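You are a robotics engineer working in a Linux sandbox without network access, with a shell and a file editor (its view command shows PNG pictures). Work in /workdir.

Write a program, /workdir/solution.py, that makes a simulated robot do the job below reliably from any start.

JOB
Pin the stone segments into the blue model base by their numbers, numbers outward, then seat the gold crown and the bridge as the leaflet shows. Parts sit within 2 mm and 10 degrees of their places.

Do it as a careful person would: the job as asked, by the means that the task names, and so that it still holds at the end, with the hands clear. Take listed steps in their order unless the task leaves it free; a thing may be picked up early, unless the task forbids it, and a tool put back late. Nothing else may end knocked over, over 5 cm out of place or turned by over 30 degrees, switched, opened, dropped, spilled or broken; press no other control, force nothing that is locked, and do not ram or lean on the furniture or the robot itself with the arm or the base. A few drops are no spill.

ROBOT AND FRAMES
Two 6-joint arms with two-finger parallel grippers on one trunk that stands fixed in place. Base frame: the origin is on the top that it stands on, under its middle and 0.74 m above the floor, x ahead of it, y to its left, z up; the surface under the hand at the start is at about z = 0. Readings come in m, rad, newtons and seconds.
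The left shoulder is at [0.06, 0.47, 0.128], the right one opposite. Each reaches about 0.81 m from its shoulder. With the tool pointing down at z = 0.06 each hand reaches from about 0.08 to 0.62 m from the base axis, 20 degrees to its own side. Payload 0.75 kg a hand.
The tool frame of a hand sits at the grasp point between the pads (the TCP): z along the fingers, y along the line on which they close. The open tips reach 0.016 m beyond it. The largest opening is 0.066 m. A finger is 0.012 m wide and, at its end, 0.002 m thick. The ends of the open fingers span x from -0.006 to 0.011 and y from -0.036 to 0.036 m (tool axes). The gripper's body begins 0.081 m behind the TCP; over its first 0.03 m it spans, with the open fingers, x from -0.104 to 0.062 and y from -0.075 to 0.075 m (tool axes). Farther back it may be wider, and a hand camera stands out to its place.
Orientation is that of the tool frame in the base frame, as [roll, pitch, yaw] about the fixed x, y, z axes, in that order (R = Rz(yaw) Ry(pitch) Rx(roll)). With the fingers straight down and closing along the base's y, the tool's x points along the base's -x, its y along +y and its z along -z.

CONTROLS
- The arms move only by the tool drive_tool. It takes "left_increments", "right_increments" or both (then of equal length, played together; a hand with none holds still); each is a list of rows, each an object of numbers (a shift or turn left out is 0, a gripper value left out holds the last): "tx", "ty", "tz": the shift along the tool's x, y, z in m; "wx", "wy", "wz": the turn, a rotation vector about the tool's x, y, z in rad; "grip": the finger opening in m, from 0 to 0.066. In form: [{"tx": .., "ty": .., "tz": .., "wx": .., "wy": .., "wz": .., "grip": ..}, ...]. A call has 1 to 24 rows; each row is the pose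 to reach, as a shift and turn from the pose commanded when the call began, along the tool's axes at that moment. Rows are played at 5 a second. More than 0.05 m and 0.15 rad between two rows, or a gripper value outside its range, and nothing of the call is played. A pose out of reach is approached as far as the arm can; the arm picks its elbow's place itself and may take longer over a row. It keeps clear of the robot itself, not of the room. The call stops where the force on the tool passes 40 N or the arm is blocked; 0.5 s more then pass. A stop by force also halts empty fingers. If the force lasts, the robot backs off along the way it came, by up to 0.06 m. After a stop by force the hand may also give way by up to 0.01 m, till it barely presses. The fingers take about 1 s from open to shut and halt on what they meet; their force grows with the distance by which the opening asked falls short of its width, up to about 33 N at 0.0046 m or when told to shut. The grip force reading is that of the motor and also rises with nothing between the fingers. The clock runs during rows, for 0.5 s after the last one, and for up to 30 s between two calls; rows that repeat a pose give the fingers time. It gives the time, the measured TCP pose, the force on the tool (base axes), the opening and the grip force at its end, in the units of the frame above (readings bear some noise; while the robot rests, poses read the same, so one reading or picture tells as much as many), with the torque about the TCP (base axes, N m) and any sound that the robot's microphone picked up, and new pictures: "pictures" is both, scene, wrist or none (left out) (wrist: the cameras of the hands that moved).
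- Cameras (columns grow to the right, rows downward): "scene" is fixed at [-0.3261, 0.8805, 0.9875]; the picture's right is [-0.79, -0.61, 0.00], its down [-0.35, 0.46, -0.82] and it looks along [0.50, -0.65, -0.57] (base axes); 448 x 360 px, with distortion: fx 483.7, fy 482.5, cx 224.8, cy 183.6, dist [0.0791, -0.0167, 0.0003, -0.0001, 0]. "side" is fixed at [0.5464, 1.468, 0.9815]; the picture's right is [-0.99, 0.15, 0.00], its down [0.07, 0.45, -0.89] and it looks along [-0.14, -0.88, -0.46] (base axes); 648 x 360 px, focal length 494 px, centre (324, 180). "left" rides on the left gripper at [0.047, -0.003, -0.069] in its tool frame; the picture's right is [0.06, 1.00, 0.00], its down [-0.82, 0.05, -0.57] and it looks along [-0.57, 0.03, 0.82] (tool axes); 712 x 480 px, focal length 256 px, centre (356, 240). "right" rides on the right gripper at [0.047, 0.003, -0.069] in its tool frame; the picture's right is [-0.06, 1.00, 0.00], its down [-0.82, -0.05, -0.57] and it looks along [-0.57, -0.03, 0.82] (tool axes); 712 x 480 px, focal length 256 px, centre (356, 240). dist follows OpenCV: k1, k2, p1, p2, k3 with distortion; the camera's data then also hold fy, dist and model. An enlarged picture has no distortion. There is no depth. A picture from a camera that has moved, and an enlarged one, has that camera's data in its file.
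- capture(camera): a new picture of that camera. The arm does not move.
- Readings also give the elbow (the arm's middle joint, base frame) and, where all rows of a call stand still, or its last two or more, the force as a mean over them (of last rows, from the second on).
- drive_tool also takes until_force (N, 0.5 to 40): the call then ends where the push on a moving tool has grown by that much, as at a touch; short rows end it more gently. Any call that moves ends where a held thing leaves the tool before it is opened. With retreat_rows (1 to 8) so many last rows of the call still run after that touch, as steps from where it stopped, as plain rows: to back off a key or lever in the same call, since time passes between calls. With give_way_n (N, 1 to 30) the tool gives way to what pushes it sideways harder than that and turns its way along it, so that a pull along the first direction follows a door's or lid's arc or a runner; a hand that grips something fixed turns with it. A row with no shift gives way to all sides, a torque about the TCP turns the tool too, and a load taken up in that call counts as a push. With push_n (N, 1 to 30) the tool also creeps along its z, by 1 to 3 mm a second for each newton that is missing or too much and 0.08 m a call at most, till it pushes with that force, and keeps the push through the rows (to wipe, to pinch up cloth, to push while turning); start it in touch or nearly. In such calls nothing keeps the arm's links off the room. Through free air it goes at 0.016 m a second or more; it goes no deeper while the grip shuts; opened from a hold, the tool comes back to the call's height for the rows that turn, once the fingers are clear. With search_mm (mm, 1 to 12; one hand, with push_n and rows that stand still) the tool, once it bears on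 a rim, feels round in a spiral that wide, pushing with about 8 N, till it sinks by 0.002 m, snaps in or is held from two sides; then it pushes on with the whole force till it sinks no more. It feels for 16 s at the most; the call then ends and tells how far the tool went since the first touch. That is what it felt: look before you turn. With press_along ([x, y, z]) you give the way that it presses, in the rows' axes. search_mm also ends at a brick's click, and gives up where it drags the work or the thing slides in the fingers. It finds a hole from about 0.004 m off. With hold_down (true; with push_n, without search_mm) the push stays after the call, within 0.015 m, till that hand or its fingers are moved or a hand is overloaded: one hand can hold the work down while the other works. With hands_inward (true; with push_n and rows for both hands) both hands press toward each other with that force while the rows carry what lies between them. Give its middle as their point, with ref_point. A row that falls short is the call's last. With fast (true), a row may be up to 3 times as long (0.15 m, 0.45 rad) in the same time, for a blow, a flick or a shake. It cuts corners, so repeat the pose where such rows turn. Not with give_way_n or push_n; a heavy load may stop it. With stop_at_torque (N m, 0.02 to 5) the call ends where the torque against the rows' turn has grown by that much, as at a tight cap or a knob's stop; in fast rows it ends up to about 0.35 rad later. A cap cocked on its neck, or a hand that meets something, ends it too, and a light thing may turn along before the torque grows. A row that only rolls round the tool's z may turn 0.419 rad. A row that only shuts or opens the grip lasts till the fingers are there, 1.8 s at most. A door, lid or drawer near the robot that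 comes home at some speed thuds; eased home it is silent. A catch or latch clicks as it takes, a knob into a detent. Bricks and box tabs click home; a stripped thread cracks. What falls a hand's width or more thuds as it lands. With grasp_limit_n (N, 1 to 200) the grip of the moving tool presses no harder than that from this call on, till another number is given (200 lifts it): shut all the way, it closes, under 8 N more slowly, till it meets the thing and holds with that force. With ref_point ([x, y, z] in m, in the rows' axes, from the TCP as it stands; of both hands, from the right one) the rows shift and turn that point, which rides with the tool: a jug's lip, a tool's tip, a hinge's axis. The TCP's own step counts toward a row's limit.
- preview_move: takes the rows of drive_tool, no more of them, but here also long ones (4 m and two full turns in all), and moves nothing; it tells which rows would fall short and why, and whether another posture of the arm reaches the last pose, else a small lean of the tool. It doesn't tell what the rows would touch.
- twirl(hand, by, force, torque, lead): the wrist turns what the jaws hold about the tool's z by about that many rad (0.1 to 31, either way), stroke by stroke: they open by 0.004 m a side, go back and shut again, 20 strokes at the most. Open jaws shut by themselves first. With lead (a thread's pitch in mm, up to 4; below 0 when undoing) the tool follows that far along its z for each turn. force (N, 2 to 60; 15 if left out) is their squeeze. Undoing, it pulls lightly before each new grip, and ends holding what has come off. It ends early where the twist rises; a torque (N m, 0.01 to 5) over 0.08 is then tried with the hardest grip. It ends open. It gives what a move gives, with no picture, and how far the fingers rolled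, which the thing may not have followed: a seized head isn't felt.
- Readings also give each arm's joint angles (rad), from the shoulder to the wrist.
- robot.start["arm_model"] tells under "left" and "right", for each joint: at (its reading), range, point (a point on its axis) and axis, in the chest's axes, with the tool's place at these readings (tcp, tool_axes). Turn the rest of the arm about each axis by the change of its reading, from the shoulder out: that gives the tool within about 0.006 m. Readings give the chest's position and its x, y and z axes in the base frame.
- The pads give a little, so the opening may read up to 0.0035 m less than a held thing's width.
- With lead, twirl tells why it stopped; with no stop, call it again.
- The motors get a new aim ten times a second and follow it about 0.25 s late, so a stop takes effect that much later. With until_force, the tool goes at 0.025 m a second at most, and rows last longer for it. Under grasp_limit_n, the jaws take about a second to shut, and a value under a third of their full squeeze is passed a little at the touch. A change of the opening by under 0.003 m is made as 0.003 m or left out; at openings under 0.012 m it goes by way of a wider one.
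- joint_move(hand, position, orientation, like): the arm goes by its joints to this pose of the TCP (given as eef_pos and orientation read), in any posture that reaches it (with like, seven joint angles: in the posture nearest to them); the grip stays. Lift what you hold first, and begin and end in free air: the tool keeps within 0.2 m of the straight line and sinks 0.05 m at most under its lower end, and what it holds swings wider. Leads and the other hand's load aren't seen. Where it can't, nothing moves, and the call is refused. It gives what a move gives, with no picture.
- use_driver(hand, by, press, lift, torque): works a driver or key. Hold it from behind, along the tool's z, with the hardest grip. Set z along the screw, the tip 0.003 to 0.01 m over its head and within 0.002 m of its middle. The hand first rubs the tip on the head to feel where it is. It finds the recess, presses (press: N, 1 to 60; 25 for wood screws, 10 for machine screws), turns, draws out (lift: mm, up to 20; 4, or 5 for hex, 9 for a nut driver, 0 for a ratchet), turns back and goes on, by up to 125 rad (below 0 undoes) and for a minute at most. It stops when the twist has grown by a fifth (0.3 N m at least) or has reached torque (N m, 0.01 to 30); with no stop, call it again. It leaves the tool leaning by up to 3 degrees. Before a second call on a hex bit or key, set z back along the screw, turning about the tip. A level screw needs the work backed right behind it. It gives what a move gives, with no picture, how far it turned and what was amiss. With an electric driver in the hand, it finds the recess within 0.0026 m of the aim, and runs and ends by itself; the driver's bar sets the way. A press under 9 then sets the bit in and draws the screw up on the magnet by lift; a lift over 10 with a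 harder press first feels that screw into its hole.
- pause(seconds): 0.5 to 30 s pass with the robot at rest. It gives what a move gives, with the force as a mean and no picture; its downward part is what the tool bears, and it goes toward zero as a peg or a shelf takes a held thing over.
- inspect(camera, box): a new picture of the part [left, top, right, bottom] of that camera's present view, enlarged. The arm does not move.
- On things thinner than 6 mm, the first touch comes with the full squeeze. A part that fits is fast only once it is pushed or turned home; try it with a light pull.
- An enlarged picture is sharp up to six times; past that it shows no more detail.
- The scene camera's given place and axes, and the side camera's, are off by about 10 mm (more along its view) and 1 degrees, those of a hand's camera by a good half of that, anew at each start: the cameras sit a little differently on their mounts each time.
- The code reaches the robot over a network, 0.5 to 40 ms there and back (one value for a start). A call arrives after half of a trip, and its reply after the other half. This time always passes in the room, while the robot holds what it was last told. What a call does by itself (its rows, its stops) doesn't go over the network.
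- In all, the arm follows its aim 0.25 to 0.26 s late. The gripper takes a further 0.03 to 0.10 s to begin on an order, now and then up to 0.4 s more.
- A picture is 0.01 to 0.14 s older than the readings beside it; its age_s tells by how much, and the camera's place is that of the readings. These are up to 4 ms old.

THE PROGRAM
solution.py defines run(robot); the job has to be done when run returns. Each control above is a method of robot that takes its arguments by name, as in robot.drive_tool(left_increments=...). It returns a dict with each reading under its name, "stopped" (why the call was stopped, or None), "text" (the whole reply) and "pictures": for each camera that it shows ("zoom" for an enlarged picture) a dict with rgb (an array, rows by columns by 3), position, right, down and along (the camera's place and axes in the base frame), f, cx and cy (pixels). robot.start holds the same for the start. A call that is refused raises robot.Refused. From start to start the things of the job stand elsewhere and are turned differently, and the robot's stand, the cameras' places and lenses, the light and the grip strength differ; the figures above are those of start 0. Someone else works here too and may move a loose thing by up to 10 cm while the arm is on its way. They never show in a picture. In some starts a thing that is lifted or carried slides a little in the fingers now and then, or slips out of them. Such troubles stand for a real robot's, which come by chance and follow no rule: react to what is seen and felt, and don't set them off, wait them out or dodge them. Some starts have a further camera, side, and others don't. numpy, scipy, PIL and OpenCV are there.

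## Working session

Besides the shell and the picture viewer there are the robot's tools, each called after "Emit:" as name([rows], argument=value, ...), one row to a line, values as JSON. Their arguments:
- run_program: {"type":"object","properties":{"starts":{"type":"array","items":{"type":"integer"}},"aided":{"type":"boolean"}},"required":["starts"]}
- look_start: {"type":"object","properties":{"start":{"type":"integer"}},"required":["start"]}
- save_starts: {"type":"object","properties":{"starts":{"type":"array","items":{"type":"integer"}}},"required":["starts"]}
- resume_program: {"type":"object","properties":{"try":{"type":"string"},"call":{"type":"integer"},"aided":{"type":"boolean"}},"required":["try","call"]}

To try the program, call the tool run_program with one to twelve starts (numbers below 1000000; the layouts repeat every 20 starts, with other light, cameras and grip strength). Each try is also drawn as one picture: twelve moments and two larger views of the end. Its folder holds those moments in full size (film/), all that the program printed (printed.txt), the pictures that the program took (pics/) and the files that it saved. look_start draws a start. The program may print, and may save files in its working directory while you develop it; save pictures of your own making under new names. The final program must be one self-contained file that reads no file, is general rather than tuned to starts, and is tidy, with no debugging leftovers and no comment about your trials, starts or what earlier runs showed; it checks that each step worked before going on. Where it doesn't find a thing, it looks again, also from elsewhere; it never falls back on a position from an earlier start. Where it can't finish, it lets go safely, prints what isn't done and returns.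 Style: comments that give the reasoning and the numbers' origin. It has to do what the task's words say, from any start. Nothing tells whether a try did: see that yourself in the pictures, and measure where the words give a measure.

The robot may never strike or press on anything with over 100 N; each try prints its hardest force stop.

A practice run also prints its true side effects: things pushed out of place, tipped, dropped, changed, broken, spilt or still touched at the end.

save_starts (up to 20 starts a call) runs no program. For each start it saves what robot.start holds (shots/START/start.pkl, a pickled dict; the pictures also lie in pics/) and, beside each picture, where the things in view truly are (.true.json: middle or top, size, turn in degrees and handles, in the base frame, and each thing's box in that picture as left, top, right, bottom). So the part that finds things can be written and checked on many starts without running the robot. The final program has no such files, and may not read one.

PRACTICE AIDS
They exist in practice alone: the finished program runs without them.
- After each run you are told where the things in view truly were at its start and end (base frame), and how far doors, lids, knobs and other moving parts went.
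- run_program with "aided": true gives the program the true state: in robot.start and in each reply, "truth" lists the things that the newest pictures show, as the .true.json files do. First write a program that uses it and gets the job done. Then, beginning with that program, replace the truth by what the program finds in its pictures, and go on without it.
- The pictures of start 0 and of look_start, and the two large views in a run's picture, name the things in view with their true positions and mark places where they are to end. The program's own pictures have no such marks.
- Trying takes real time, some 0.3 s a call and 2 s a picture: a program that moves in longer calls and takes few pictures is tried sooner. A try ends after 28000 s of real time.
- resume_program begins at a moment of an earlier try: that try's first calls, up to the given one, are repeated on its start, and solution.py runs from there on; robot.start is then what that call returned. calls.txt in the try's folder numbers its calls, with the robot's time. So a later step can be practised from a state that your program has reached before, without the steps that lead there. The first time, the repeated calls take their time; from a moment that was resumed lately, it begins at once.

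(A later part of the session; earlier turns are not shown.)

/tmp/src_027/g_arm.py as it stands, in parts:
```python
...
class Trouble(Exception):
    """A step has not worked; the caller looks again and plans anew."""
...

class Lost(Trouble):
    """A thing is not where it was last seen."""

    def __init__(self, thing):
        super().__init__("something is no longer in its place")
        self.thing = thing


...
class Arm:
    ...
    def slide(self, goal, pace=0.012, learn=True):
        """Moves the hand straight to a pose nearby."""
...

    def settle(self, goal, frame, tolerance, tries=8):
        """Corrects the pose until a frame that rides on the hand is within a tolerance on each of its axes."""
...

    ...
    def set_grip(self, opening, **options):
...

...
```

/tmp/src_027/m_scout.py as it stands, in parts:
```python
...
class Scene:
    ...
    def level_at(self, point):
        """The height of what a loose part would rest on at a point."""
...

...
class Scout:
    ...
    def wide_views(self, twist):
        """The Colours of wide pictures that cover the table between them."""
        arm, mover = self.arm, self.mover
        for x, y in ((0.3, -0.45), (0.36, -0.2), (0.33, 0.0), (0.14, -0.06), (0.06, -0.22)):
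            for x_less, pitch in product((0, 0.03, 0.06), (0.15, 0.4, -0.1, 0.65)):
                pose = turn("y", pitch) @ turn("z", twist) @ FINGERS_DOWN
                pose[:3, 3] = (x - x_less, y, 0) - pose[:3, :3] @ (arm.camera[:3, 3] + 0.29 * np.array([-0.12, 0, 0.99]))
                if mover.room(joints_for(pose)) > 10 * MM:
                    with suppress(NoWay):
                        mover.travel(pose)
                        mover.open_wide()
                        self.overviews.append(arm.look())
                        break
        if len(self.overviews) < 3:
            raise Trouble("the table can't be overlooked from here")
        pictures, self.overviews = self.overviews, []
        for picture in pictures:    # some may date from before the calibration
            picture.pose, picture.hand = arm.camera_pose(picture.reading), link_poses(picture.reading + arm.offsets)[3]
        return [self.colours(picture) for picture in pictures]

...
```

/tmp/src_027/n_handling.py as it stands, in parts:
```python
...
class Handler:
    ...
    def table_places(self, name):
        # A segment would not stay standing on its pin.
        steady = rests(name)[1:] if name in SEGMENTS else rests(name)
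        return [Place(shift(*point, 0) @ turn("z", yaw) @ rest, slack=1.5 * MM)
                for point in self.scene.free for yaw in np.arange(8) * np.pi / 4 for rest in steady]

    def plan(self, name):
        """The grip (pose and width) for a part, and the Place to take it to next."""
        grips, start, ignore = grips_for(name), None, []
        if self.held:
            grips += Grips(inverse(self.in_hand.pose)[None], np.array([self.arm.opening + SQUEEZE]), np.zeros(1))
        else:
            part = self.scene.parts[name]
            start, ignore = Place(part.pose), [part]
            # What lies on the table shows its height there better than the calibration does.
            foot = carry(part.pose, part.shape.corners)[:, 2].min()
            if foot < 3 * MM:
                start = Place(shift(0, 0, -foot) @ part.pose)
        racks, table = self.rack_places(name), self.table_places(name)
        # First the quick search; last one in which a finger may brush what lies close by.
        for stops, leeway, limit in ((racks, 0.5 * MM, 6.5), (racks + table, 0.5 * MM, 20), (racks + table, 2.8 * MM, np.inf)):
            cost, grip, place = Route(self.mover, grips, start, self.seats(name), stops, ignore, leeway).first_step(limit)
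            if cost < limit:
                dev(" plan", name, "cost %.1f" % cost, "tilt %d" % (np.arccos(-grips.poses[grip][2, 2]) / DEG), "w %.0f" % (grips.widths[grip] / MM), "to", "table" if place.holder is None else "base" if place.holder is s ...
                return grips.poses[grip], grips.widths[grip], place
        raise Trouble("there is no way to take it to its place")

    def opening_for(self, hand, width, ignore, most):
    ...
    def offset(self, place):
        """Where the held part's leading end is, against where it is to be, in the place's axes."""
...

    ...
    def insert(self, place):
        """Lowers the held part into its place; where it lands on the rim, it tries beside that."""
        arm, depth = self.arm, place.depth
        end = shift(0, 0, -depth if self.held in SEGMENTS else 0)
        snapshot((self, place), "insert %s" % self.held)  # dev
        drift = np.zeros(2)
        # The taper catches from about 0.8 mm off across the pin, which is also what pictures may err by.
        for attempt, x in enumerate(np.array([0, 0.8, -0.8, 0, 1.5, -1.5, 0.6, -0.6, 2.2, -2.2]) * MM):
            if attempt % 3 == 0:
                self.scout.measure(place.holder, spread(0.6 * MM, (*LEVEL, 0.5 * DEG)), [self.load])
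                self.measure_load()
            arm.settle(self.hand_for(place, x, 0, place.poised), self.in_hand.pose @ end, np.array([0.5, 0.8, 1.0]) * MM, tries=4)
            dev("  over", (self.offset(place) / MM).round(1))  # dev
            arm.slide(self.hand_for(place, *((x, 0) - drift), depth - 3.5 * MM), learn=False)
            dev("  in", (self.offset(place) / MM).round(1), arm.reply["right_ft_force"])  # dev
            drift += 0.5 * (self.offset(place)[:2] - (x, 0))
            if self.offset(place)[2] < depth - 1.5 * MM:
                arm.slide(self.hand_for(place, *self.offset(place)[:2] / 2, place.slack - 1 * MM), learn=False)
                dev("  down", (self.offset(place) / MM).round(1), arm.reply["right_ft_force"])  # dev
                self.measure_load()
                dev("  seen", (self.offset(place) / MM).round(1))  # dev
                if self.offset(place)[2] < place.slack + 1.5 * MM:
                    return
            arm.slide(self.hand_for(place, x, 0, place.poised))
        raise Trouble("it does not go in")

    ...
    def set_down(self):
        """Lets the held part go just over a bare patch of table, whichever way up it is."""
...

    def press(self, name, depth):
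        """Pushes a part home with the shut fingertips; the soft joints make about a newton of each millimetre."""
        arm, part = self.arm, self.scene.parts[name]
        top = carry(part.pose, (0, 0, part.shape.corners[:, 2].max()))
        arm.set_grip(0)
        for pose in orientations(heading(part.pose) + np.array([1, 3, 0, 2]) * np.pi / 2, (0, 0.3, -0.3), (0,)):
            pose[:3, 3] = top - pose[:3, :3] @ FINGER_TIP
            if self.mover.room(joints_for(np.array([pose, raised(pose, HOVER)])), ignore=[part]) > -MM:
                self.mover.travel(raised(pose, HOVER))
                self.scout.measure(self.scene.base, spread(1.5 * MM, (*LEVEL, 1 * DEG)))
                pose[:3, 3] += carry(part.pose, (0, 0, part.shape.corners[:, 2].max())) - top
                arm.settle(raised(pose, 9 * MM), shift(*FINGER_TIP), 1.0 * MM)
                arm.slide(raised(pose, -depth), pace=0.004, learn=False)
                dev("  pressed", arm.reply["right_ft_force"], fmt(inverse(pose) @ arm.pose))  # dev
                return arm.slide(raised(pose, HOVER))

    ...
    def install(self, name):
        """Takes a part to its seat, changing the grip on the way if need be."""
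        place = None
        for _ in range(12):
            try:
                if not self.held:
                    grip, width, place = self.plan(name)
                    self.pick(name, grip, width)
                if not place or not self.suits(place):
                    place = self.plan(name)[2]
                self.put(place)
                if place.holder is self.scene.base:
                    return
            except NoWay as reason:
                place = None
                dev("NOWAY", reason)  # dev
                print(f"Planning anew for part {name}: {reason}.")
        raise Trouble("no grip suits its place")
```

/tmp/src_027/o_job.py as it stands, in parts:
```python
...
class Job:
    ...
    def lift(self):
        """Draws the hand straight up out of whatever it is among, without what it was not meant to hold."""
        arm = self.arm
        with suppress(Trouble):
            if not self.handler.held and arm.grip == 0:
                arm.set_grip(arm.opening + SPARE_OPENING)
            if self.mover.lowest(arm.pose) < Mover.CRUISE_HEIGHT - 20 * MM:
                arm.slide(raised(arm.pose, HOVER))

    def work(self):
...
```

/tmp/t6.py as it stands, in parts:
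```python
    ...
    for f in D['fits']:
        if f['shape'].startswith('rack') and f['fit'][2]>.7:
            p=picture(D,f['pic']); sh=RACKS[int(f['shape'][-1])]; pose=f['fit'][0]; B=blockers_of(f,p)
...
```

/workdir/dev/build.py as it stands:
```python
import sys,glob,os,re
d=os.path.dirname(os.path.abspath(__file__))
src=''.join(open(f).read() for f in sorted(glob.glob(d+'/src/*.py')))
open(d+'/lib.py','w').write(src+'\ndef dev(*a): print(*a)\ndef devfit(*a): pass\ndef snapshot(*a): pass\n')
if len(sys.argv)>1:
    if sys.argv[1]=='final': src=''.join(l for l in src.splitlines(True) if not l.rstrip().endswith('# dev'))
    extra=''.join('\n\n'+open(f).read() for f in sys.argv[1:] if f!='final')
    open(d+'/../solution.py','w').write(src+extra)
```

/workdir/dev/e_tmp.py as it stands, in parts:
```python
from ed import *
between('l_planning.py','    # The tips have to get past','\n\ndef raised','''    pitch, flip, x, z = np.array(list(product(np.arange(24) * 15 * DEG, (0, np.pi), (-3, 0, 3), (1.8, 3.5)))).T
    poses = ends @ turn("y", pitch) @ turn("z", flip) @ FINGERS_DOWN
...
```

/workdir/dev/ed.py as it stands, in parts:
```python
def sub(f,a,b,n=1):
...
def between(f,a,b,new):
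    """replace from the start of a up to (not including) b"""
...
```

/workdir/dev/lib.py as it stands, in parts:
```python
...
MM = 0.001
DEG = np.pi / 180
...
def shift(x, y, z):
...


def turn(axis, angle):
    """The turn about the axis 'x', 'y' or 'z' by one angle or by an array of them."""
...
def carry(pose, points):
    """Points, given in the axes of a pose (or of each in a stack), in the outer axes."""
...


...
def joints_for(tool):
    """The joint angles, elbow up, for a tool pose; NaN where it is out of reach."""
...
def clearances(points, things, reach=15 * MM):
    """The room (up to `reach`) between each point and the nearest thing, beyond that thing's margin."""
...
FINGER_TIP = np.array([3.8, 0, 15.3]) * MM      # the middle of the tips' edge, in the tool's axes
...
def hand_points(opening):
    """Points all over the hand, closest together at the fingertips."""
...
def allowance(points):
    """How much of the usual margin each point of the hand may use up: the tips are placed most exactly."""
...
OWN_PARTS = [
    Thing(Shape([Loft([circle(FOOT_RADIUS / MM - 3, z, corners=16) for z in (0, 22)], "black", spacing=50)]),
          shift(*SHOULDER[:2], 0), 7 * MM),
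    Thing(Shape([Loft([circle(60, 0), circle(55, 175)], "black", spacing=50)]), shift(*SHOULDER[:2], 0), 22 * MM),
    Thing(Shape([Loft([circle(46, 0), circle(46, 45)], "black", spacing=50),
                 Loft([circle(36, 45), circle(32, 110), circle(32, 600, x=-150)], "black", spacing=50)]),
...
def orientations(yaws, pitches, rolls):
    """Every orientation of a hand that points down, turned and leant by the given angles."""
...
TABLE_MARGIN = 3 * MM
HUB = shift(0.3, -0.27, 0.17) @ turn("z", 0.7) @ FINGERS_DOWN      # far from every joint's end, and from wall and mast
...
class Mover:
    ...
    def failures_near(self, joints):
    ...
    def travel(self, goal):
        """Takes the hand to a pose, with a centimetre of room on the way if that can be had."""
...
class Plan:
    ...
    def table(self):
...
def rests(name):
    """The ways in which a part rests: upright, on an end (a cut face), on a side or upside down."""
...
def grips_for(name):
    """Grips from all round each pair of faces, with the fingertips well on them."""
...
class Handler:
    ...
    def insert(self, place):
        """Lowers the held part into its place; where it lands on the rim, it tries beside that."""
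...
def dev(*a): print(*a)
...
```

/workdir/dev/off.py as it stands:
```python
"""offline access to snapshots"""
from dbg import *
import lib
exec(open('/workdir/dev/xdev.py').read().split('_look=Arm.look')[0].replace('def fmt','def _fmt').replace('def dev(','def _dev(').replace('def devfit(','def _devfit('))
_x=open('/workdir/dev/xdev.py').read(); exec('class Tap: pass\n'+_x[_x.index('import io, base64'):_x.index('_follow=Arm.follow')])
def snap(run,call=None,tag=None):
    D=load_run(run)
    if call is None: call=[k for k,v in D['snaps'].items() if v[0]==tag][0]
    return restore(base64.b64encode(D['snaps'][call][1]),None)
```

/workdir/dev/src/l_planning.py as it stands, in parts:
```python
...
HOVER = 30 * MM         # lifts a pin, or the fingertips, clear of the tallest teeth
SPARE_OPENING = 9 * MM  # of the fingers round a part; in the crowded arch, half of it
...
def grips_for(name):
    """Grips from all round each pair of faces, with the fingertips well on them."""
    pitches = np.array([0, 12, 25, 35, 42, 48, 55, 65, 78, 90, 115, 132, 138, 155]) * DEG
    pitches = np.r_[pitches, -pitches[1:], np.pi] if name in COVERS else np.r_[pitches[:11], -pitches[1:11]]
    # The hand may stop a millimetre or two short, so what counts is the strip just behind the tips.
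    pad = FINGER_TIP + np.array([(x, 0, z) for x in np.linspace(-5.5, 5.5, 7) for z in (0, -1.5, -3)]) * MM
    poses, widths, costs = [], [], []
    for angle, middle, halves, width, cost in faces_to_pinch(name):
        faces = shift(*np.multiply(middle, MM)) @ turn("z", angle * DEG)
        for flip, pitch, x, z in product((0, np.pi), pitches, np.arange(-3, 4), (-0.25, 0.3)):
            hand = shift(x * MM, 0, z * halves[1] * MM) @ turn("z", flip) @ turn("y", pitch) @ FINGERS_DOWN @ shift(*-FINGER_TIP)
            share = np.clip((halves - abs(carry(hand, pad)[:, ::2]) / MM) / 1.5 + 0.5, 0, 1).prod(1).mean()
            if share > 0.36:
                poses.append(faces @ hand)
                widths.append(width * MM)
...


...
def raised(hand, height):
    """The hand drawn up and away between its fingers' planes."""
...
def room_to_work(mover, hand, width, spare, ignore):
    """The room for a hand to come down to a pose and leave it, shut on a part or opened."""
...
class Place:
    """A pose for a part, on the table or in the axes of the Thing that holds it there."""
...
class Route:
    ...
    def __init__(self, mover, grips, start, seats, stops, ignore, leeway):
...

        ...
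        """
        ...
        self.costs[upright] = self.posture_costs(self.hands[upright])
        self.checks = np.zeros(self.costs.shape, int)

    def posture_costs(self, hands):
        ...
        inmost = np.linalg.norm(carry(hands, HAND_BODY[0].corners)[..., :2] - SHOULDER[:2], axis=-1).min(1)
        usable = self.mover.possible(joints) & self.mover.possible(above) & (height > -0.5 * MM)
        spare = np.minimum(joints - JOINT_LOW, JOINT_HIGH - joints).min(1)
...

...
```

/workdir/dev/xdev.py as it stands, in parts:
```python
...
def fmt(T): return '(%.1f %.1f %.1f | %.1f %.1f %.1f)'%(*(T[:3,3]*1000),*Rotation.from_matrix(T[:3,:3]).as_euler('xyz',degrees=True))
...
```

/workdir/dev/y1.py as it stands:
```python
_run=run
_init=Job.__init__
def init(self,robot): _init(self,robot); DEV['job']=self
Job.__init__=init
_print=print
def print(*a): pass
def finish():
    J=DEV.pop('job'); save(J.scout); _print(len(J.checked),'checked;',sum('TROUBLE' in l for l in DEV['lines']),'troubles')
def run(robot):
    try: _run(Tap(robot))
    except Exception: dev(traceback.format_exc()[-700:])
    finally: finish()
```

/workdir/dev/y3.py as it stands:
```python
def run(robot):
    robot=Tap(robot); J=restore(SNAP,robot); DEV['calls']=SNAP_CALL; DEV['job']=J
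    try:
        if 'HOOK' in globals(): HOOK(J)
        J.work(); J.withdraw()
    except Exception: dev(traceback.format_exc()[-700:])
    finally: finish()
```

```bash
cd /workdir/dev; sed -i "s/f\['shape'\].startswith/str(f['shape']).startswith/" /tmp/t6.py; python3 /tmp/t6.py
```

```text
0 027_start11 10 [ 0.03  0.06  0.   -0.19 -0.11] 278 [58, 59, 119]
0 027_start12 4 [-0.1   0.04  0.   -0.15 -0.3 ] 258 [194, 195, 211]
0 027_start13 6 [-0.06  0.    0.    0.01 -0.04] 256 [125, 126, 128]
0 027_start14 6 [ 0.08 -0.46  0.   -0.14 -0.2 ] 256 [51, 52, 189]
0 027_start17 1 [ 0.07  0.    0.   -0.07 -0.11] 256 [143]
0 027_start18 8 [-0.01 -0.03  0.   -0.09 -0.14] 282 [118, 119, 121]
0 027_start19 5 [ 0.1  -0.19  0.   -0.18 -0.13] 256 [54, 55, 130]
0 027_start2 10 [-0.05  0.12  0.    0.01 -0.03] 256 [50, 51, 53]
0 027_start9 6 [ 0.06  0.14  0.   -0.12 -0.14] 256 [48, 49, 127]
0 None 56 [-0.01  0.04  0.   -0.06 -0.1 ] 264 [58, 59, 119]
35 027_start11 7 [ 0.08 -0.1   0.   -0.18 -0.27] 271 [102, 103, 139]
35 027_start12 6 [ 0.02 -0.06 -0.6  -0.11 -0.21] 340 [36, 37, 58]
35 027_start13 10 [-0.06 -0.16 -0.82  0.04 -0.05] 330 [61, 62, 163]
35 027_start14 4 [-0.04 -0.2   0.   -0.1  -0.18] 284 [136, 137, 227]
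35 027_start15 8 [ 0.07  0.02 -2.33 -0.21 -0.23] 355 [55, 56, 113]
35 027_start16 8 [ 0.1   0.05 -1.73 -0.24 -0.29] 345 [48, 49, 107]
35 027_start17 7 [-0.01 -0.17  0.   -0.06 -0.21] 345 [51, 52, 108]
35 027_start18 2 [-0.01 -0.1   0.   -0.09 -0.18] 282 [58, 59]
35 027_start19 3 [ 0.03 -0.08  0.   -0.15 -0.23] 270 [113, 114, 151]
35 027_start9 3 [ 0.04 -0.09  0.   -0.07 -0.22] 268 [105, 106, 126]
35 None 58 [ 0.02 -0.08 -2.89 -0.11 -0.2 ] 320 [102, 103, 139]
```

```bash
cd /workdir/dev; grep -n -B6 -A22 "SNAP insert 7" ../runs/027_start11/dev.txt | head -42 | cut -c1-110; python3 vw.py 027_start11 2 0.9 119 120 121 122
```

```text
208- 456  592s p115  plan 7 cost 7.5 tilt 55 w 16 to rack
209- 460  605s p116     fit 7 m0.95 n259 (-0.8 -0.3 -0.1 | -0.5 -1.3 3.9)
210- 464  611s p116  grip 15.4 of 16.2 18.2
211- 466  613s p117     fit 7 m0.96 n164 (0.2 -0.1 -0.2 | -0.1 -0.9 -1.3)
212- 471  622s p118     fit 7 m0.91 n171 (-0.2 0.1 -0.3 | 0.5 -1.4 -0.2)
213- 472  622s p119     fit rack1 m0.97 n318 (1.2 0.6 -0.8 | 0.0 0.1 0.1)
214: 473  624s p119 SNAP insert 7
215- 474  624s p120     fit rack1 m0.93 n282 (-0.1 0.0 -0.4 | -0.2 0.2 -0.1)
216- 475  624s p121     fit 7 m0.94 n157 (-0.3 0.0 0.0 | -0.0 0.6 -0.9)
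217- 478  628s p121   over [-0.1  0.5 13. ]
218- 479  629s p121   in [ 0.5 -0.  10.7] [-2.2, -0.4, 4.7]
219- 483  635s p121   over [ 0.4 -0.6 12.8]
220- 484  636s p121   in [ 0.2 -1.3 10.2] [0.1, 3.4, 8.8]
221- 487  640s p121   over [-1.3 -0.1 12.5]
222- 488  641s p121   in [ 0.2  0.  10. ] [-1.4, 0.2, 6.2]
223- 490  643s p122     fit rack1 m0.94 n265 (-0.4 0.1 0.2 | -0.2 0.2 -0.0)
224- 491  643s p123     fit 7 m0.98 n144 (0.6 0.3 0.6 | 0.8 -1.4 -0.3)
225- 493  646s p123   over [-0.3 -0.4 12.9]
226- 494  647s p123   in [ 0.2 -0.6 10.4] [-2.6, -2.7, 7.0]
227- 496  650s p123   over [ 1.   0.3 12.4]
228- 497  651s p123   in [ 0.6 -0.3 10.4] [-0.6, 0.5, 6.1]
229- 499  654s p123   over [-1.4 -0.2 12.8]
230- 500  655s p123   in [-1.3  0.2 10.3] [-0.3, -1.3, 4.2]
231- 502  656s p124     fit rack1 m0.91 n288 (0.2 0.0 0.1 | -0.2 0.3 -0.1)
232- 503  656s p125     fit 7 m0.99 n127 (0.6 0.1 0.3 | 0.3 -1.6 0.1)
233- 504  658s p125   over [ 0.5  0.2 12.7]
234- 505  659s p125   in [ 0.6  0.1 10.6] [-3.2, 2.2, 8.6]
235- 507  662s p125   over [-0.4 -0.5 13.2]
236- 508  663s p125   in [ 0.5 -0.5 10.3] [-1.1, 3.2, 8.0]
--
254- 555  717s p135  plan 7 cost 6.6 tilt 41 w 16 to rack
255- 560  734s p136     fit 7 m0.89 n226 (0.6 -0.2 -0.4 | 0.1 -1.0 -2.3)
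256- 563  738s p136  grip 15.2 of 16.2 19.2
257- 565  740s p137     fit 7 m0.89 n168 (0.1 0.2 -0.1 | 0.0 -0.3 -0.4)
258- 570  747s p138     fit 7 m0.98 n166 (0.2 -0.1 0.9 | -0.2 0.8 0.3)
259- 571  747s p139     fit rack1 m0.98 n311 (-1.6 0.0 0.8 | -0.1 0.1 0.1)
260: 572  749s p139 SNAP insert 7
261- 573  749s p140     fit rack1 m0.97 n241 (-0.0 -0.2 -0.1 | -0.0 -0.1 0.0)
262- 574  749s p141     fit 7 m0.98 n163 (0.1 -0.1 0.3 | -0.2 0.2 0.1)
263- 574  749s p141   over [ 0.3 -0.2 13.4]
264- 575  750s p141   in [ 0.1  1.8 10. ] [-1.3, 0.3, 5.2]
265- 576  752s p141   over [ 0.7 -0.3 13. ]
```

View /tmp/m.png

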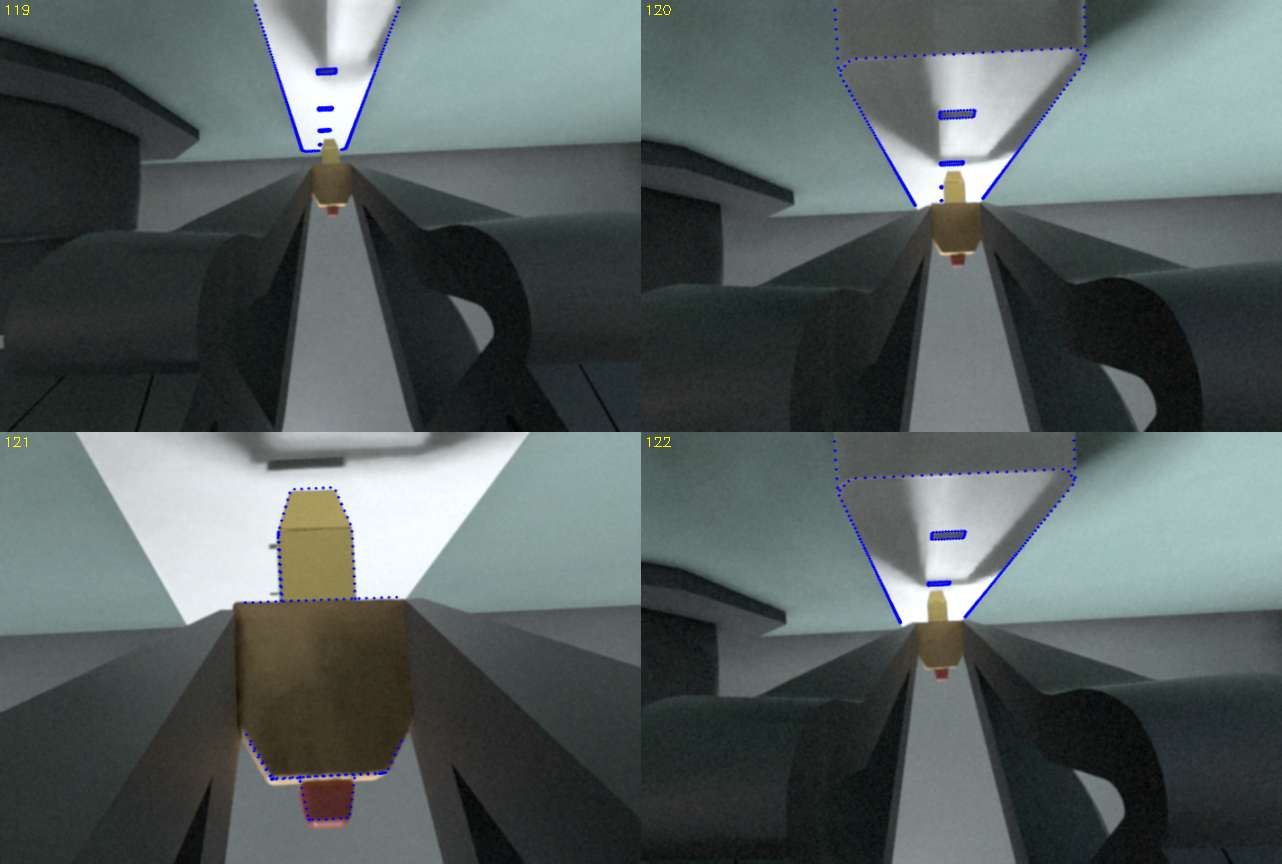

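```bash
cd /workdir/dev
cat > /tmp/t7.py <<'E'
import sys; sys.path.insert(0,'/workdir/dev')
from off import *
np.set_printoptions(precision=2,suppress=True,linewidth=200)
for name in (7,8,9):
  G=grips_for(name); pts=hand_points(0.025); al=allowance(pts)
  for rest in rests(name)[1:3]:
    H=rest@G.poses; Z=carry(H,pts)[...,2]+al-TABLE_MARGIN; tip=pts[:,2]>-0.02
    tilt=np.degrees(np.arccos(-G.poses[:,2,2])).round(); cam=carry(G.poses,np.array([.047,0,-.069]))[:,2]
    out=''
    for t in (35,42,48,55,65):
        for low in (0,1):
            s=np.flatnonzero((tilt==t)&(abs(G.widths-.0162)<1e-4)&(H[:,2,2]<-.3)&((cam<.069*np.cos(t*DEG)+.012)==low))
            ok=s[Z[s][:,tip].min(1)>-.5*MM]
            if len(s): out+=' %d%s: body %.0f n%d c%.2f best tip %.1f |'%(t,'L' if low else 'H',Z[s][:,~tip].min(1).max()/MM,len(ok),G.costs[ok].min(initial=9),Z[s][:,tip].min(1).max()/MM)
    print(name,out)
E
python3 /tmp/t7.py
```

```text
7  35H: body -4 n0 c9.00 best tip -0.9 | 35L: body -24 n0 c9.00 best tip -0.9 | 42H: body 9 n0 c9.00 best tip -0.5 | 42L: body -4 n0 c9.00 best tip -0.5 | 48H: body 19 n0 c9.00 best tip -1.2 | 48L: body 12 n0 c9.00 best tip -1.2 | 55H: body 23 n0 c9.00 best tip -0.7 | 55L: body 21 n0 c9.00 best tip -0.7 | 65H: body 30 n1 c1.04 best tip 0.2 | 65L: body 28 n1 c1.04 best tip 0.2 |
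7  35H: body -4 n0 c9.00 best tip -0.7 | 35L: body -23 n0 c9.00 best tip -0.7 | 42H: body 9 n1 c1.17 best tip -0.4 | 42L: body -4 n1 c1.17 best tip -0.4 | 48H: body 19 n0 c9.00 best tip -1.0 | 48L: body 13 n0 c9.00 best tip -1.0 | 55H: body 24 n1 c0.97 best tip -0.5 | 55L: body 21 n1 c0.97 best tip -0.5 | 65H: body 30 n1 c1.04 best tip 0.3 | 65L: body 28 n1 c1.04 best tip 0.3 |
8  35H: body -2 n1 c1.01 best tip 0.4 | 35L: body -22 n1 c1.01 best tip 0.4 | 42H: body 10 n3 c0.79 best tip 0.7 | 42L: body -2 n3 c0.79 best tip 0.7 | 48H: body 21 n3 c0.80 best tip 1.1 | 48L: body 15 n3 c0.80 best tip 1.1 | 55H: body 26 n4 c0.54 best tip 1.6 | 55L: body 23 n4 c0.54 best tip 1.6 | 65H: body 32 n4 c0.53 best tip 2.4 | 65L: body 30 n4 c0.53 best tip 2.4 |
8  35H: body -3 n1 c1.01 best tip -0.0 | 35L: body -23 n1 c1.01 best tip -0.0 | 42H: body 10 n1 c1.03 best tip 0.4 | 42L: body -3 n1 c1.03 best tip 0.4 | 48H: body 20 n3 c0.80 best tip 0.7 | 48L: body 14 n3 c0.80 best tip 0.7 | 55H: body 25 n2 c0.81 best tip 1.2 | 55L: body 23 n2 c0.81 best tip 1.2 | 65H: body 31 n4 c0.53 best tip 2.1 | 65L: body 29 n4 c0.53 best tip 2.1 |
9  35H: body -2 n4 c0.68 best tip 1.2 | 35L: body -21 n4 c0.68 best tip 1.2 | 42H: body 11 n5 c0.45 best tip 1.5 | 42L: body -1 n5 c0.45 best tip 1.5 | 48H: body 22 n5 c0.43 best tip 1.9 | 48L: body 16 n5 c0.43 best tip 1.9 | 55H: body 27 n5 c0.43 best tip 2.4 | 55L: body 25 n5 c0.43 best tip 2.4 | 65H: body 33 n7 c0.22 best tip 3.2 | 65L: body 32 n7 c0.22 best tip 3.2 |
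9  35H: body -2 n4 c0.68 best tip 0.9 | 35L: body -22 n4 c0.68 best tip 0.9 | 42H: body 11 n3 c0.69 best tip 1.3 | 42L: body -2 n3 c0.69 best tip 1.3 | 48H: body 22 n5 c0.43 best tip 1.6 | 48L: body 15 n5 c0.43 best tip 1.6 | 55H: body 27 n5 c0.43 best tip 2.1 | 55L: body 24 n5 c0.43 best tip 2.1 | 65H: body 33 n7 c0.22 best tip 3.0 | 65L: body 31 n7 c0.22 best tip 3.0 |
```

```bash
cd /workdir/dev; cat > /tmp/e2.py <<'E'
import sys; sys.path.insert(0,'/workdir/dev')
from ed import *
# planner
sub('l_planning.py','''        self.checks = np.zeros(self.costs.shape, int)
''','''        # From low down, the camera sees a rack edge on and a die face on, and misjudges both by over a millimetre.
        eye_level = carry(grips.poses, mover.arm.camera[:3, 3])[:, 2]
        for stop in self.stops:
            self.costs[stop] += 2.5 * np.clip((55 * MM - eye_level) / (20 * MM), 0, 1) * (self.places[stop].holder is not None)
        self.checks = np.zeros(self.costs.shape, int)
''')
sub('l_planning.py','(height > -0.5 * MM)','(height > -self.leeway)')
sub('n_handling.py','@ rest, slack=1.5 * MM)','@ rest, slack=0.6 * MM)')
sub('n_handling.py','''            # What lies on the table shows its height there better than the calibration does.
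            foot = carry(part.pose, part.shape.corners)[:, 2].min()
            if foot < 3 * MM:
                start = Place(shift(0, 0, -foot) @ part.pose)
''','''            # What lies on the table shows its height there better than the calibration does. It has
            # more slack than a stop on the table, so that a grip which was planned for a stop still does.
            foot = carry(part.pose, part.shape.corners)[:, 2].min()
            if foot < 3 * MM:
                start = Place(shift(0, 0, -foot) @ part.pose, slack=1.0 * MM)
''')
sub('n_handling.py','''        raise Trouble("there is no way to take it to its place")
''','''        raise Cramped("there is no way to take it to its place")
''')
sub('g_arm.py','''class Lost(Trouble):''','''class Cramped(Trouble):
    """No grip on a part has room."""


class Lost(Trouble):''')
sub('n_handling.py','''    def press(self, name, depth):''','''    def loose_grips(self, part):
        """Hand poses and openings that have a part between the fingers any way round, the best first."""
        corners, found = carry(part.pose, part.shape.corners), []
        body = carry(part.pose, part.shape.lofts[0].corners).mean(0)
        for pose in orientations(np.arange(24) * 15 * DEG, np.arange(-3, 4) * 14 * DEG, (0,)):
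            across = (corners - body) @ pose[:3, 1]
            hand = carry(pose, hand_points(0.0))
            pads = hand[hand[:, 2] < hand[:, 2].min() + 6 * MM].mean(0)
            pose[:3, 3] = body - pads + pose[:3, 1] * (across.min() + across.max()) / 2
            pose[2, 3] = self.scene.level_at(body) - hand[:, 2].min() + 0.7 * MM
            room = room_to_work(self.mover, pose, np.ptp(across), SPARE_OPENING, [part])
            if room > -MM:
                cost = pose[2, 2] + np.ptp(across) / (20 * MM) - min(room, 0) / MM + self.mover.failures_near(joints_for(pose))
                found.append((cost, pose, np.ptp(across) + SPARE_OPENING))
        return [way[1:] for way in sorted(found, key=lambda way: way[0])]

    def drag(self, name):
        """Slides a part toward the open table. A loose pinch will do for that, in which it may also turn."""
        arm, mover, part = self.arm, self.mover, self.scene.parts[name]
        corners, others = carry(part.pose, part.shape.corners), [thing for thing in self.scene.things + OWN_PARTS if thing is not part]
        toward = HUB[:3, 3] - part.middle
        angles = np.arctan2(toward[1], toward[0]) + np.array([0, 30, -30, 60, -60, 100, -100]) * DEG
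        for length, (pose, opening), angle in product((0.06, 0.03, 0.0), self.loose_grips(part)[:12], angles):
            way = np.array([shift(along * np.cos(angle), along * np.sin(angle), 2 * MM) for along in np.linspace(0, length, 9)])
            rooms = clearances(carry(way, corners), others).min(1)
            if rooms.min() >= min(rooms[0], 0) and mover.room(joints_for(way @ pose), opening, [part]) > -MM:
                with suppress(NoWay):
                    arm.set_grip(opening)
                    mover.travel(raised(pose, HOVER))
                    arm.settle(raised(pose, 6 * MM), shift(*FINGER_TIP), 1.5 * MM)
                    arm.slide(raised(pose, -MM), learn=False)
                    arm.set_grip(0, grasp_limit_n=10)
                    dev("  drag", length, round(angle / DEG), arm.opening)  # dev
                    arm.slide(way[-1] @ pose, pace=0.006, learn=False)
                    arm.set_grip(opening)
                    part.pose = way[-1] @ part.pose
                    return arm.slide(raised(way[-1] @ pose, HOVER))

    def press(self, name, depth):''')
sub('n_handling.py','''                print(f"Planning anew for part {name}: {reason}.")
''','''                print(f"Planning anew for part {name}: {reason}.")
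            except Cramped:
                if not self.held and not self.scene.parts[name].holder:
                    self.drag(name)
                raise
''')
between('n_handling.py','        drift = np.zeros(2)','            if attempt % 3 == 0:','''        drift, across = np.zeros(2), np.linspace(-3, 3, 31) * MM
        # Where the place may truly be, across the pin: pictures err by about a millimetre.
        chances = np.exp(-0.5 * (across / (1.3 * MM)) ** 2)
        for attempt in range(10):
            x = across[chances.argmax()]
''')
sub('n_handling.py','''            drift += 0.5 * (self.offset(place)[:2] - (x, 0))
''','''            drift += 0.5 * (self.offset(place)[:2] - (x, 0))
            # The taper catches from about 0.7 mm off, so a miss rules out that much round where it landed.
            chances *= 1 - 0.75 * np.exp(-0.5 * ((across - self.offset(place)[0]) / (0.55 * MM)) ** 2)
''')
sub('m_scout.py','''                pose[:3, 3] = (x - x_less, y, 0) - pose''','''                pose[:3, 3] = (x - x_less, y + 0.08 * twist, 0) - pose''')
sub('o_job.py','''        with suppress(Trouble):
            if self.handler.held:
                self.handler.set_down()
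        self.lift()
        with suppress(Trouble):
            self.mover.travel(HUB)''','''        with suppress(Trouble, self.arm.robot.Refused):
            if self.handler.held:
                self.handler.set_down()
        self.lift()
        with suppress(Trouble, self.arm.robot.Refused):
            self.mover.travel(HUB)''')
sub('o_job.py','''        arm = self.arm
        with suppress(Trouble):''','''        arm = self.arm
        with suppress(Trouble, arm.robot.Refused):''')
E
python3 /tmp/e2.py; python3 build.py; cat > /tmp/t8.py <<'E'
import sys; sys.path.insert(0,'/workdir/dev')
from off import *
class R:
    class Refused(Exception): pass
    def preview_move(s,**k): return {'text':'every row is in reach'}
for run,tag,name in (('027_start2','install 7',7),('027_start14','install 7',7),('027_start11','install 7',7),('027_start13','install 7',7),('027_start18','install 9',9),('027_start9','install 8',8),('027_start12','install 7',7)):
    J=snap(run,tag=tag); J.arm.robot=R(); t=time.time()
    try: g,w,p=J.handler.plan(name); print('   eye',carry(g,J.arm.camera[:3,3]).round(3),'%.0fs'%(time.time()-t))
    except Trouble as e:
        print(e,time.time()-t); L=J.handler.loose_grips(J.scene.parts[name]); print(len(L),time.time()-t)
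        for p,o in L[:6]: print(fmt(p),o,p[:3,2].round(2))
E
python3 /tmp/t8.py
```

```text
 plan 7 cost 10.6 tilt 89 w 16 to table
   eye [0.09 0.01 0.06] 6s
 plan 7 cost 11.1 tilt 77 w 16 to table
   eye [0.07 0.   0.07] 6s
 plan 7 cost 6.7 tilt 41 w 16 to rack
   eye [ 0.03 -0.    0.1 ] 10s
 plan 7 cost 7.7 tilt 47 w 16 to rack
   eye [ 0.04 -0.    0.09] 6s
 plan 9 cost 8.3 tilt 78 w 16 to table
   eye [ 0.1  -0.   -0.02] 4s
 plan 8 cost 12.7 tilt 90 w 26 to table
   eye [ 0.09  0.02 -0.  ] 4s
there is no way to take it to its place 1.8429150581359863
9 2.4013755321502686
(  471.8  -104.1   18.9 |  180.0   14.0   90.0) 0.02621066764922752 [-0.   -0.24 -0.97]
(  469.6   -95.5   16.2 |  180.0  -28.0  -60.0) 0.028717662485524896 [ 0.23 -0.41 -0.88]
(  468.8   -95.4   16.2 |  180.0  -28.0  -45.0) 0.032669524001224234 [ 0.33 -0.33 -0.88]
(  473.3   -99.9   19.7 |  180.0   28.0  135.0) 0.03266952400122423 [ 0.33 -0.33 -0.88]
(  469.2   -95.8   14.3 |  180.0  -42.0  -45.0) 0.032669524001224234 [ 0.47 -0.47 -0.74]
(  473.4  -100.0   19.4 |  180.0   42.0  135.0) 0.03266952400122423 [ 0.47 -0.47 -0.74]
```

```bash
cd /workdir/dev; cat snap.py; python3 snap.py 027_start12 438 170 && python3 build.py xdev.py y1.py snapdata.py y3.py
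```

```text
"""python3 snap.py RUN CALL -> snapdata.py"""
import pickle,sys,base64,glob
D=pickle.load(open(glob.glob(f'/workdir/runs/{sys.argv[1]}/log.pkl')[0],'rb'))
if len(sys.argv)<3: print({k:v[0] for k,v in D['snaps'].items()})
else: open('snapdata.py','w').write('SNAP=%r\nSNAP_CALL=%s\nDEV["limit"]=SNAP_CALL+%s\n'%(base64.b64encode(D['snaps'][int(sys.argv[2])][1]).decode(),sys.argv[2],(sys.argv+['9999'])[3]))
```

Emit:
resume_program(try="027_start12", call=438, aided=true)

```text
start 12: the program ran to its end; ended at 816 s after 170 calls; force stops 0; side effects: none; picture: runs/028_start12/film.png
truly, at the start (base frame, m): blue model base middle [0.249, -0.21, 0.015], turned -90.0 degrees; molar segment middle [0.286, -0.294, 0.004], turned -100.0 degrees; crown die middle [0.297, -0.383, 0.005], turned 111.0 degrees; three-tooth segment middle [0.085, 0.014, 0.018], turned 45.0 degrees; left incisor segment middle [0.022, -0.173, 0.018], turned 82.0 degrees; right incisor segment middle [0.15, -0.296, 0.018], turned 165.0 degrees; canine segment middle [0.28, -0.331, 0.018], turned 104.0 degrees; premolar die middle [0.464, -0.093, 0.003], turned -175.0 degrees; gap segment middle [0.099, -0.306, 0.005], turned -26.0 degrees; bridge die middle [0.35, -0.247, 0.005], turned 26.0 degrees; gold crown middle [0.314, 0.027, 0.026], turned -82.0 degrees; porcelain bridge middle [0.321, -0.022, 0.026], turned -82.0 degrees; incisal pin middle [0.39, 0.512, 0.049], turned -90.0 degrees; post rack middle [0.389, 0.56, 0.012], turned -90.0 degrees; green upper model middle [0.293, 0.505, 0.014], turned -90.0 degrees; leaflet middle [0.558, 0.375, 0.133], turned -90.0 degrees
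truly, at the end (base frame, m): blue model base middle [0.249, -0.21, 0.015], turned -90.0 degrees; molar segment middle [0.265, -0.183, 0.036], turned -176.0 degrees; crown die middle [0.255, -0.184, 0.035], turned -169.0 degrees; three-tooth segment middle [0.24, -0.19, 0.037], turned -153.0 degrees; left incisor segment middle [0.227, -0.202, 0.037], turned -112.0 degrees; right incisor segment middle [0.227, -0.217, 0.037], turned -70.0 degrees; canine segment middle [0.236, -0.227, 0.037], turned -33.0 degrees; premolar die middle [0.246, -0.233, 0.035], turned -20.0 degrees; gap segment middle [0.219, -0.054, 0.02], turned 90.0 degrees; bridge die middle [0.35, -0.247, 0.005], turned 26.0 degrees; porcelain bridge middle [0.321, -0.022, 0.026], turned -82.0 degrees; die rack middle [0.219, -0.037, 0.009], turned -90.0 degrees; crown stand middle [0.318, -0.001, 0.013], turned -82.0 degrees; incisal pin middle [0.39, 0.512, 0.049], turned -90.0 degrees; purple bite record middle [0.2, 0.14, 0.004], turned -90.0 degrees; post rack middle [0.389, 0.56, 0.012], turned -90.0 degrees
7 checked; 1 troubles
```

```bash
cd /workdir/dev; cut -c1-130 ../runs/028_start12/dev.txt | grep -v "    fit" | head -50
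```

```text
 438  578s p-1 ['1', '2', '3', '4', '5', '6', '7', '8', '9', 'bridge', 'crown']
 438  578s p-1 == 7
 438  578s p-1 SNAP install 7
 449  602s p-1   drag 0.06 -165 0.0156
 452  609s p-1 TROUBLE there is no way to take it to its place
 453  611s p-1 SNAP trouble
 469  628s p4 survey 2 1 1 2 3 -0.583
 472  632s p5  view 7 [0.87] 461 0 False
 476  640s p6  view 7 [0.88 0.93] 823 36 False
 480  650s p7  view 7 [0.88 0.93 0.96] 1176 999 True
 480  650s p7 ['1', '2', '3', '4', '5', '6', '7', '8', '9', 'bridge', 'crown']
 480  650s p7 == 7
 480  650s p7 SNAP install 7
 486  650s p7  plan 7 cost 11.1 tilt 89 w 16 to table
 498  677s p8  grip 15.1 of 16.2 19.6
 509  690s p11   left (-0.1 0.8 0.2 | 0.0 -0.7 0.6)
 513  690s p11  plan 7 cost 6.7 tilt 41 w 16 to rack
 521  709s p12  grip 15.1 of 16.2 19.3
 524  711s p14   swung 0.78 (0.3 -0.1 -0.1 | -0.8 -0.1 -0.1)
 531  722s p16 SNAP insert 7
 533  722s p18   over [-0.2  0.7 13.4]
 534  724s p18   in [ 0.1 -0.6  8.3] [-2.6, -7.0, -0.5]
 535  725s p18   down [-0.  -0.4  3.9] [-1.8, -8.1, -0.4]
 536  725s p19   seen [-0.1 -0.3  3.9]
 539  729s p20   left (0.0 -0.4 -1.3 | 0.1 0.6 -0.1)
 541  729s p20  plan 7 cost 1.9 tilt 11 w 16 to base
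 550  750s p21  grip 15.1 of 16.2 18.8
 558  758s p24 SNAP insert 7
 561  760s p26   over [-0.2 -0.  12.5]
 562  761s p26   in [-0.   0.3  8.4] [1.3, 0.7, 0.7]
 563  762s p26   down [0.3 0.1 3.5] [0.2, 0.7, -0.7]
 564  762s p27   seen [0.3 0.  3.9]
 571  772s p29   check 7 m0.90 (0.1 0.4 -0.0 | 0.8 -0.1 -0.8) 0.91
 571  772s p29 == 8
 571  772s p29 SNAP install 8
 575  772s p29  plan 8 cost 8.2 tilt 48 w 16 to rack
 583  788s p30  grip 15.1 of 16.2 19.7
 592  799s p33 SNAP insert 8
 595  800s p35   over [-0.1 -0.4 12.7]
 596  802s p35   in [ 0.7 -0.4  8.3] [0.6, -0.2, -1.0]
 597  804s p35   down [0.7 0.2 3.6] [0.5, 0.9, 0.3]
 598  804s p36   seen [-0.2  0.1  3.6]
 601  807s p37   left (0.1 0.3 -0.5 | -0.2 0.3 0.1)
 603  807s p37  plan 8 cost 1.0 tilt 11 w 16 to base
 609  816s p38  follow
    try: _follow(self,legs,pace,learn)
         ~~~~~~~^^^^^^^^^^^^^^^^^^^^^^
  File "solution.py", line 925, in follow
    self.send(np.array(rows[1:] + [goal + leads[-1].mean(0)]))
    ~~~~~~~~~^^^^^^^^^^^^^^^^^^^^^^^^^^^^^^^^^^^^^^^^^^^^^^^^^
```

```bash
cd /workdir/dev; cat > /tmp/e3.py <<'E'
import sys; sys.path.insert(0,'/workdir/dev')
from ed import *
sub('l_planning.py','78, 90, 115,','78, 90, 103, 115,')
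sub('l_planning.py','np.r_[pitches[:11], -pitches[1:11]]','np.r_[pitches[:12], -pitches[1:12]]')
E
python3 /tmp/e3.py; python3 build.py xdev.py y1.py; rm -rf /tmp/src_029; cp -r src /tmp/src_029
```

```text
(no output)
```

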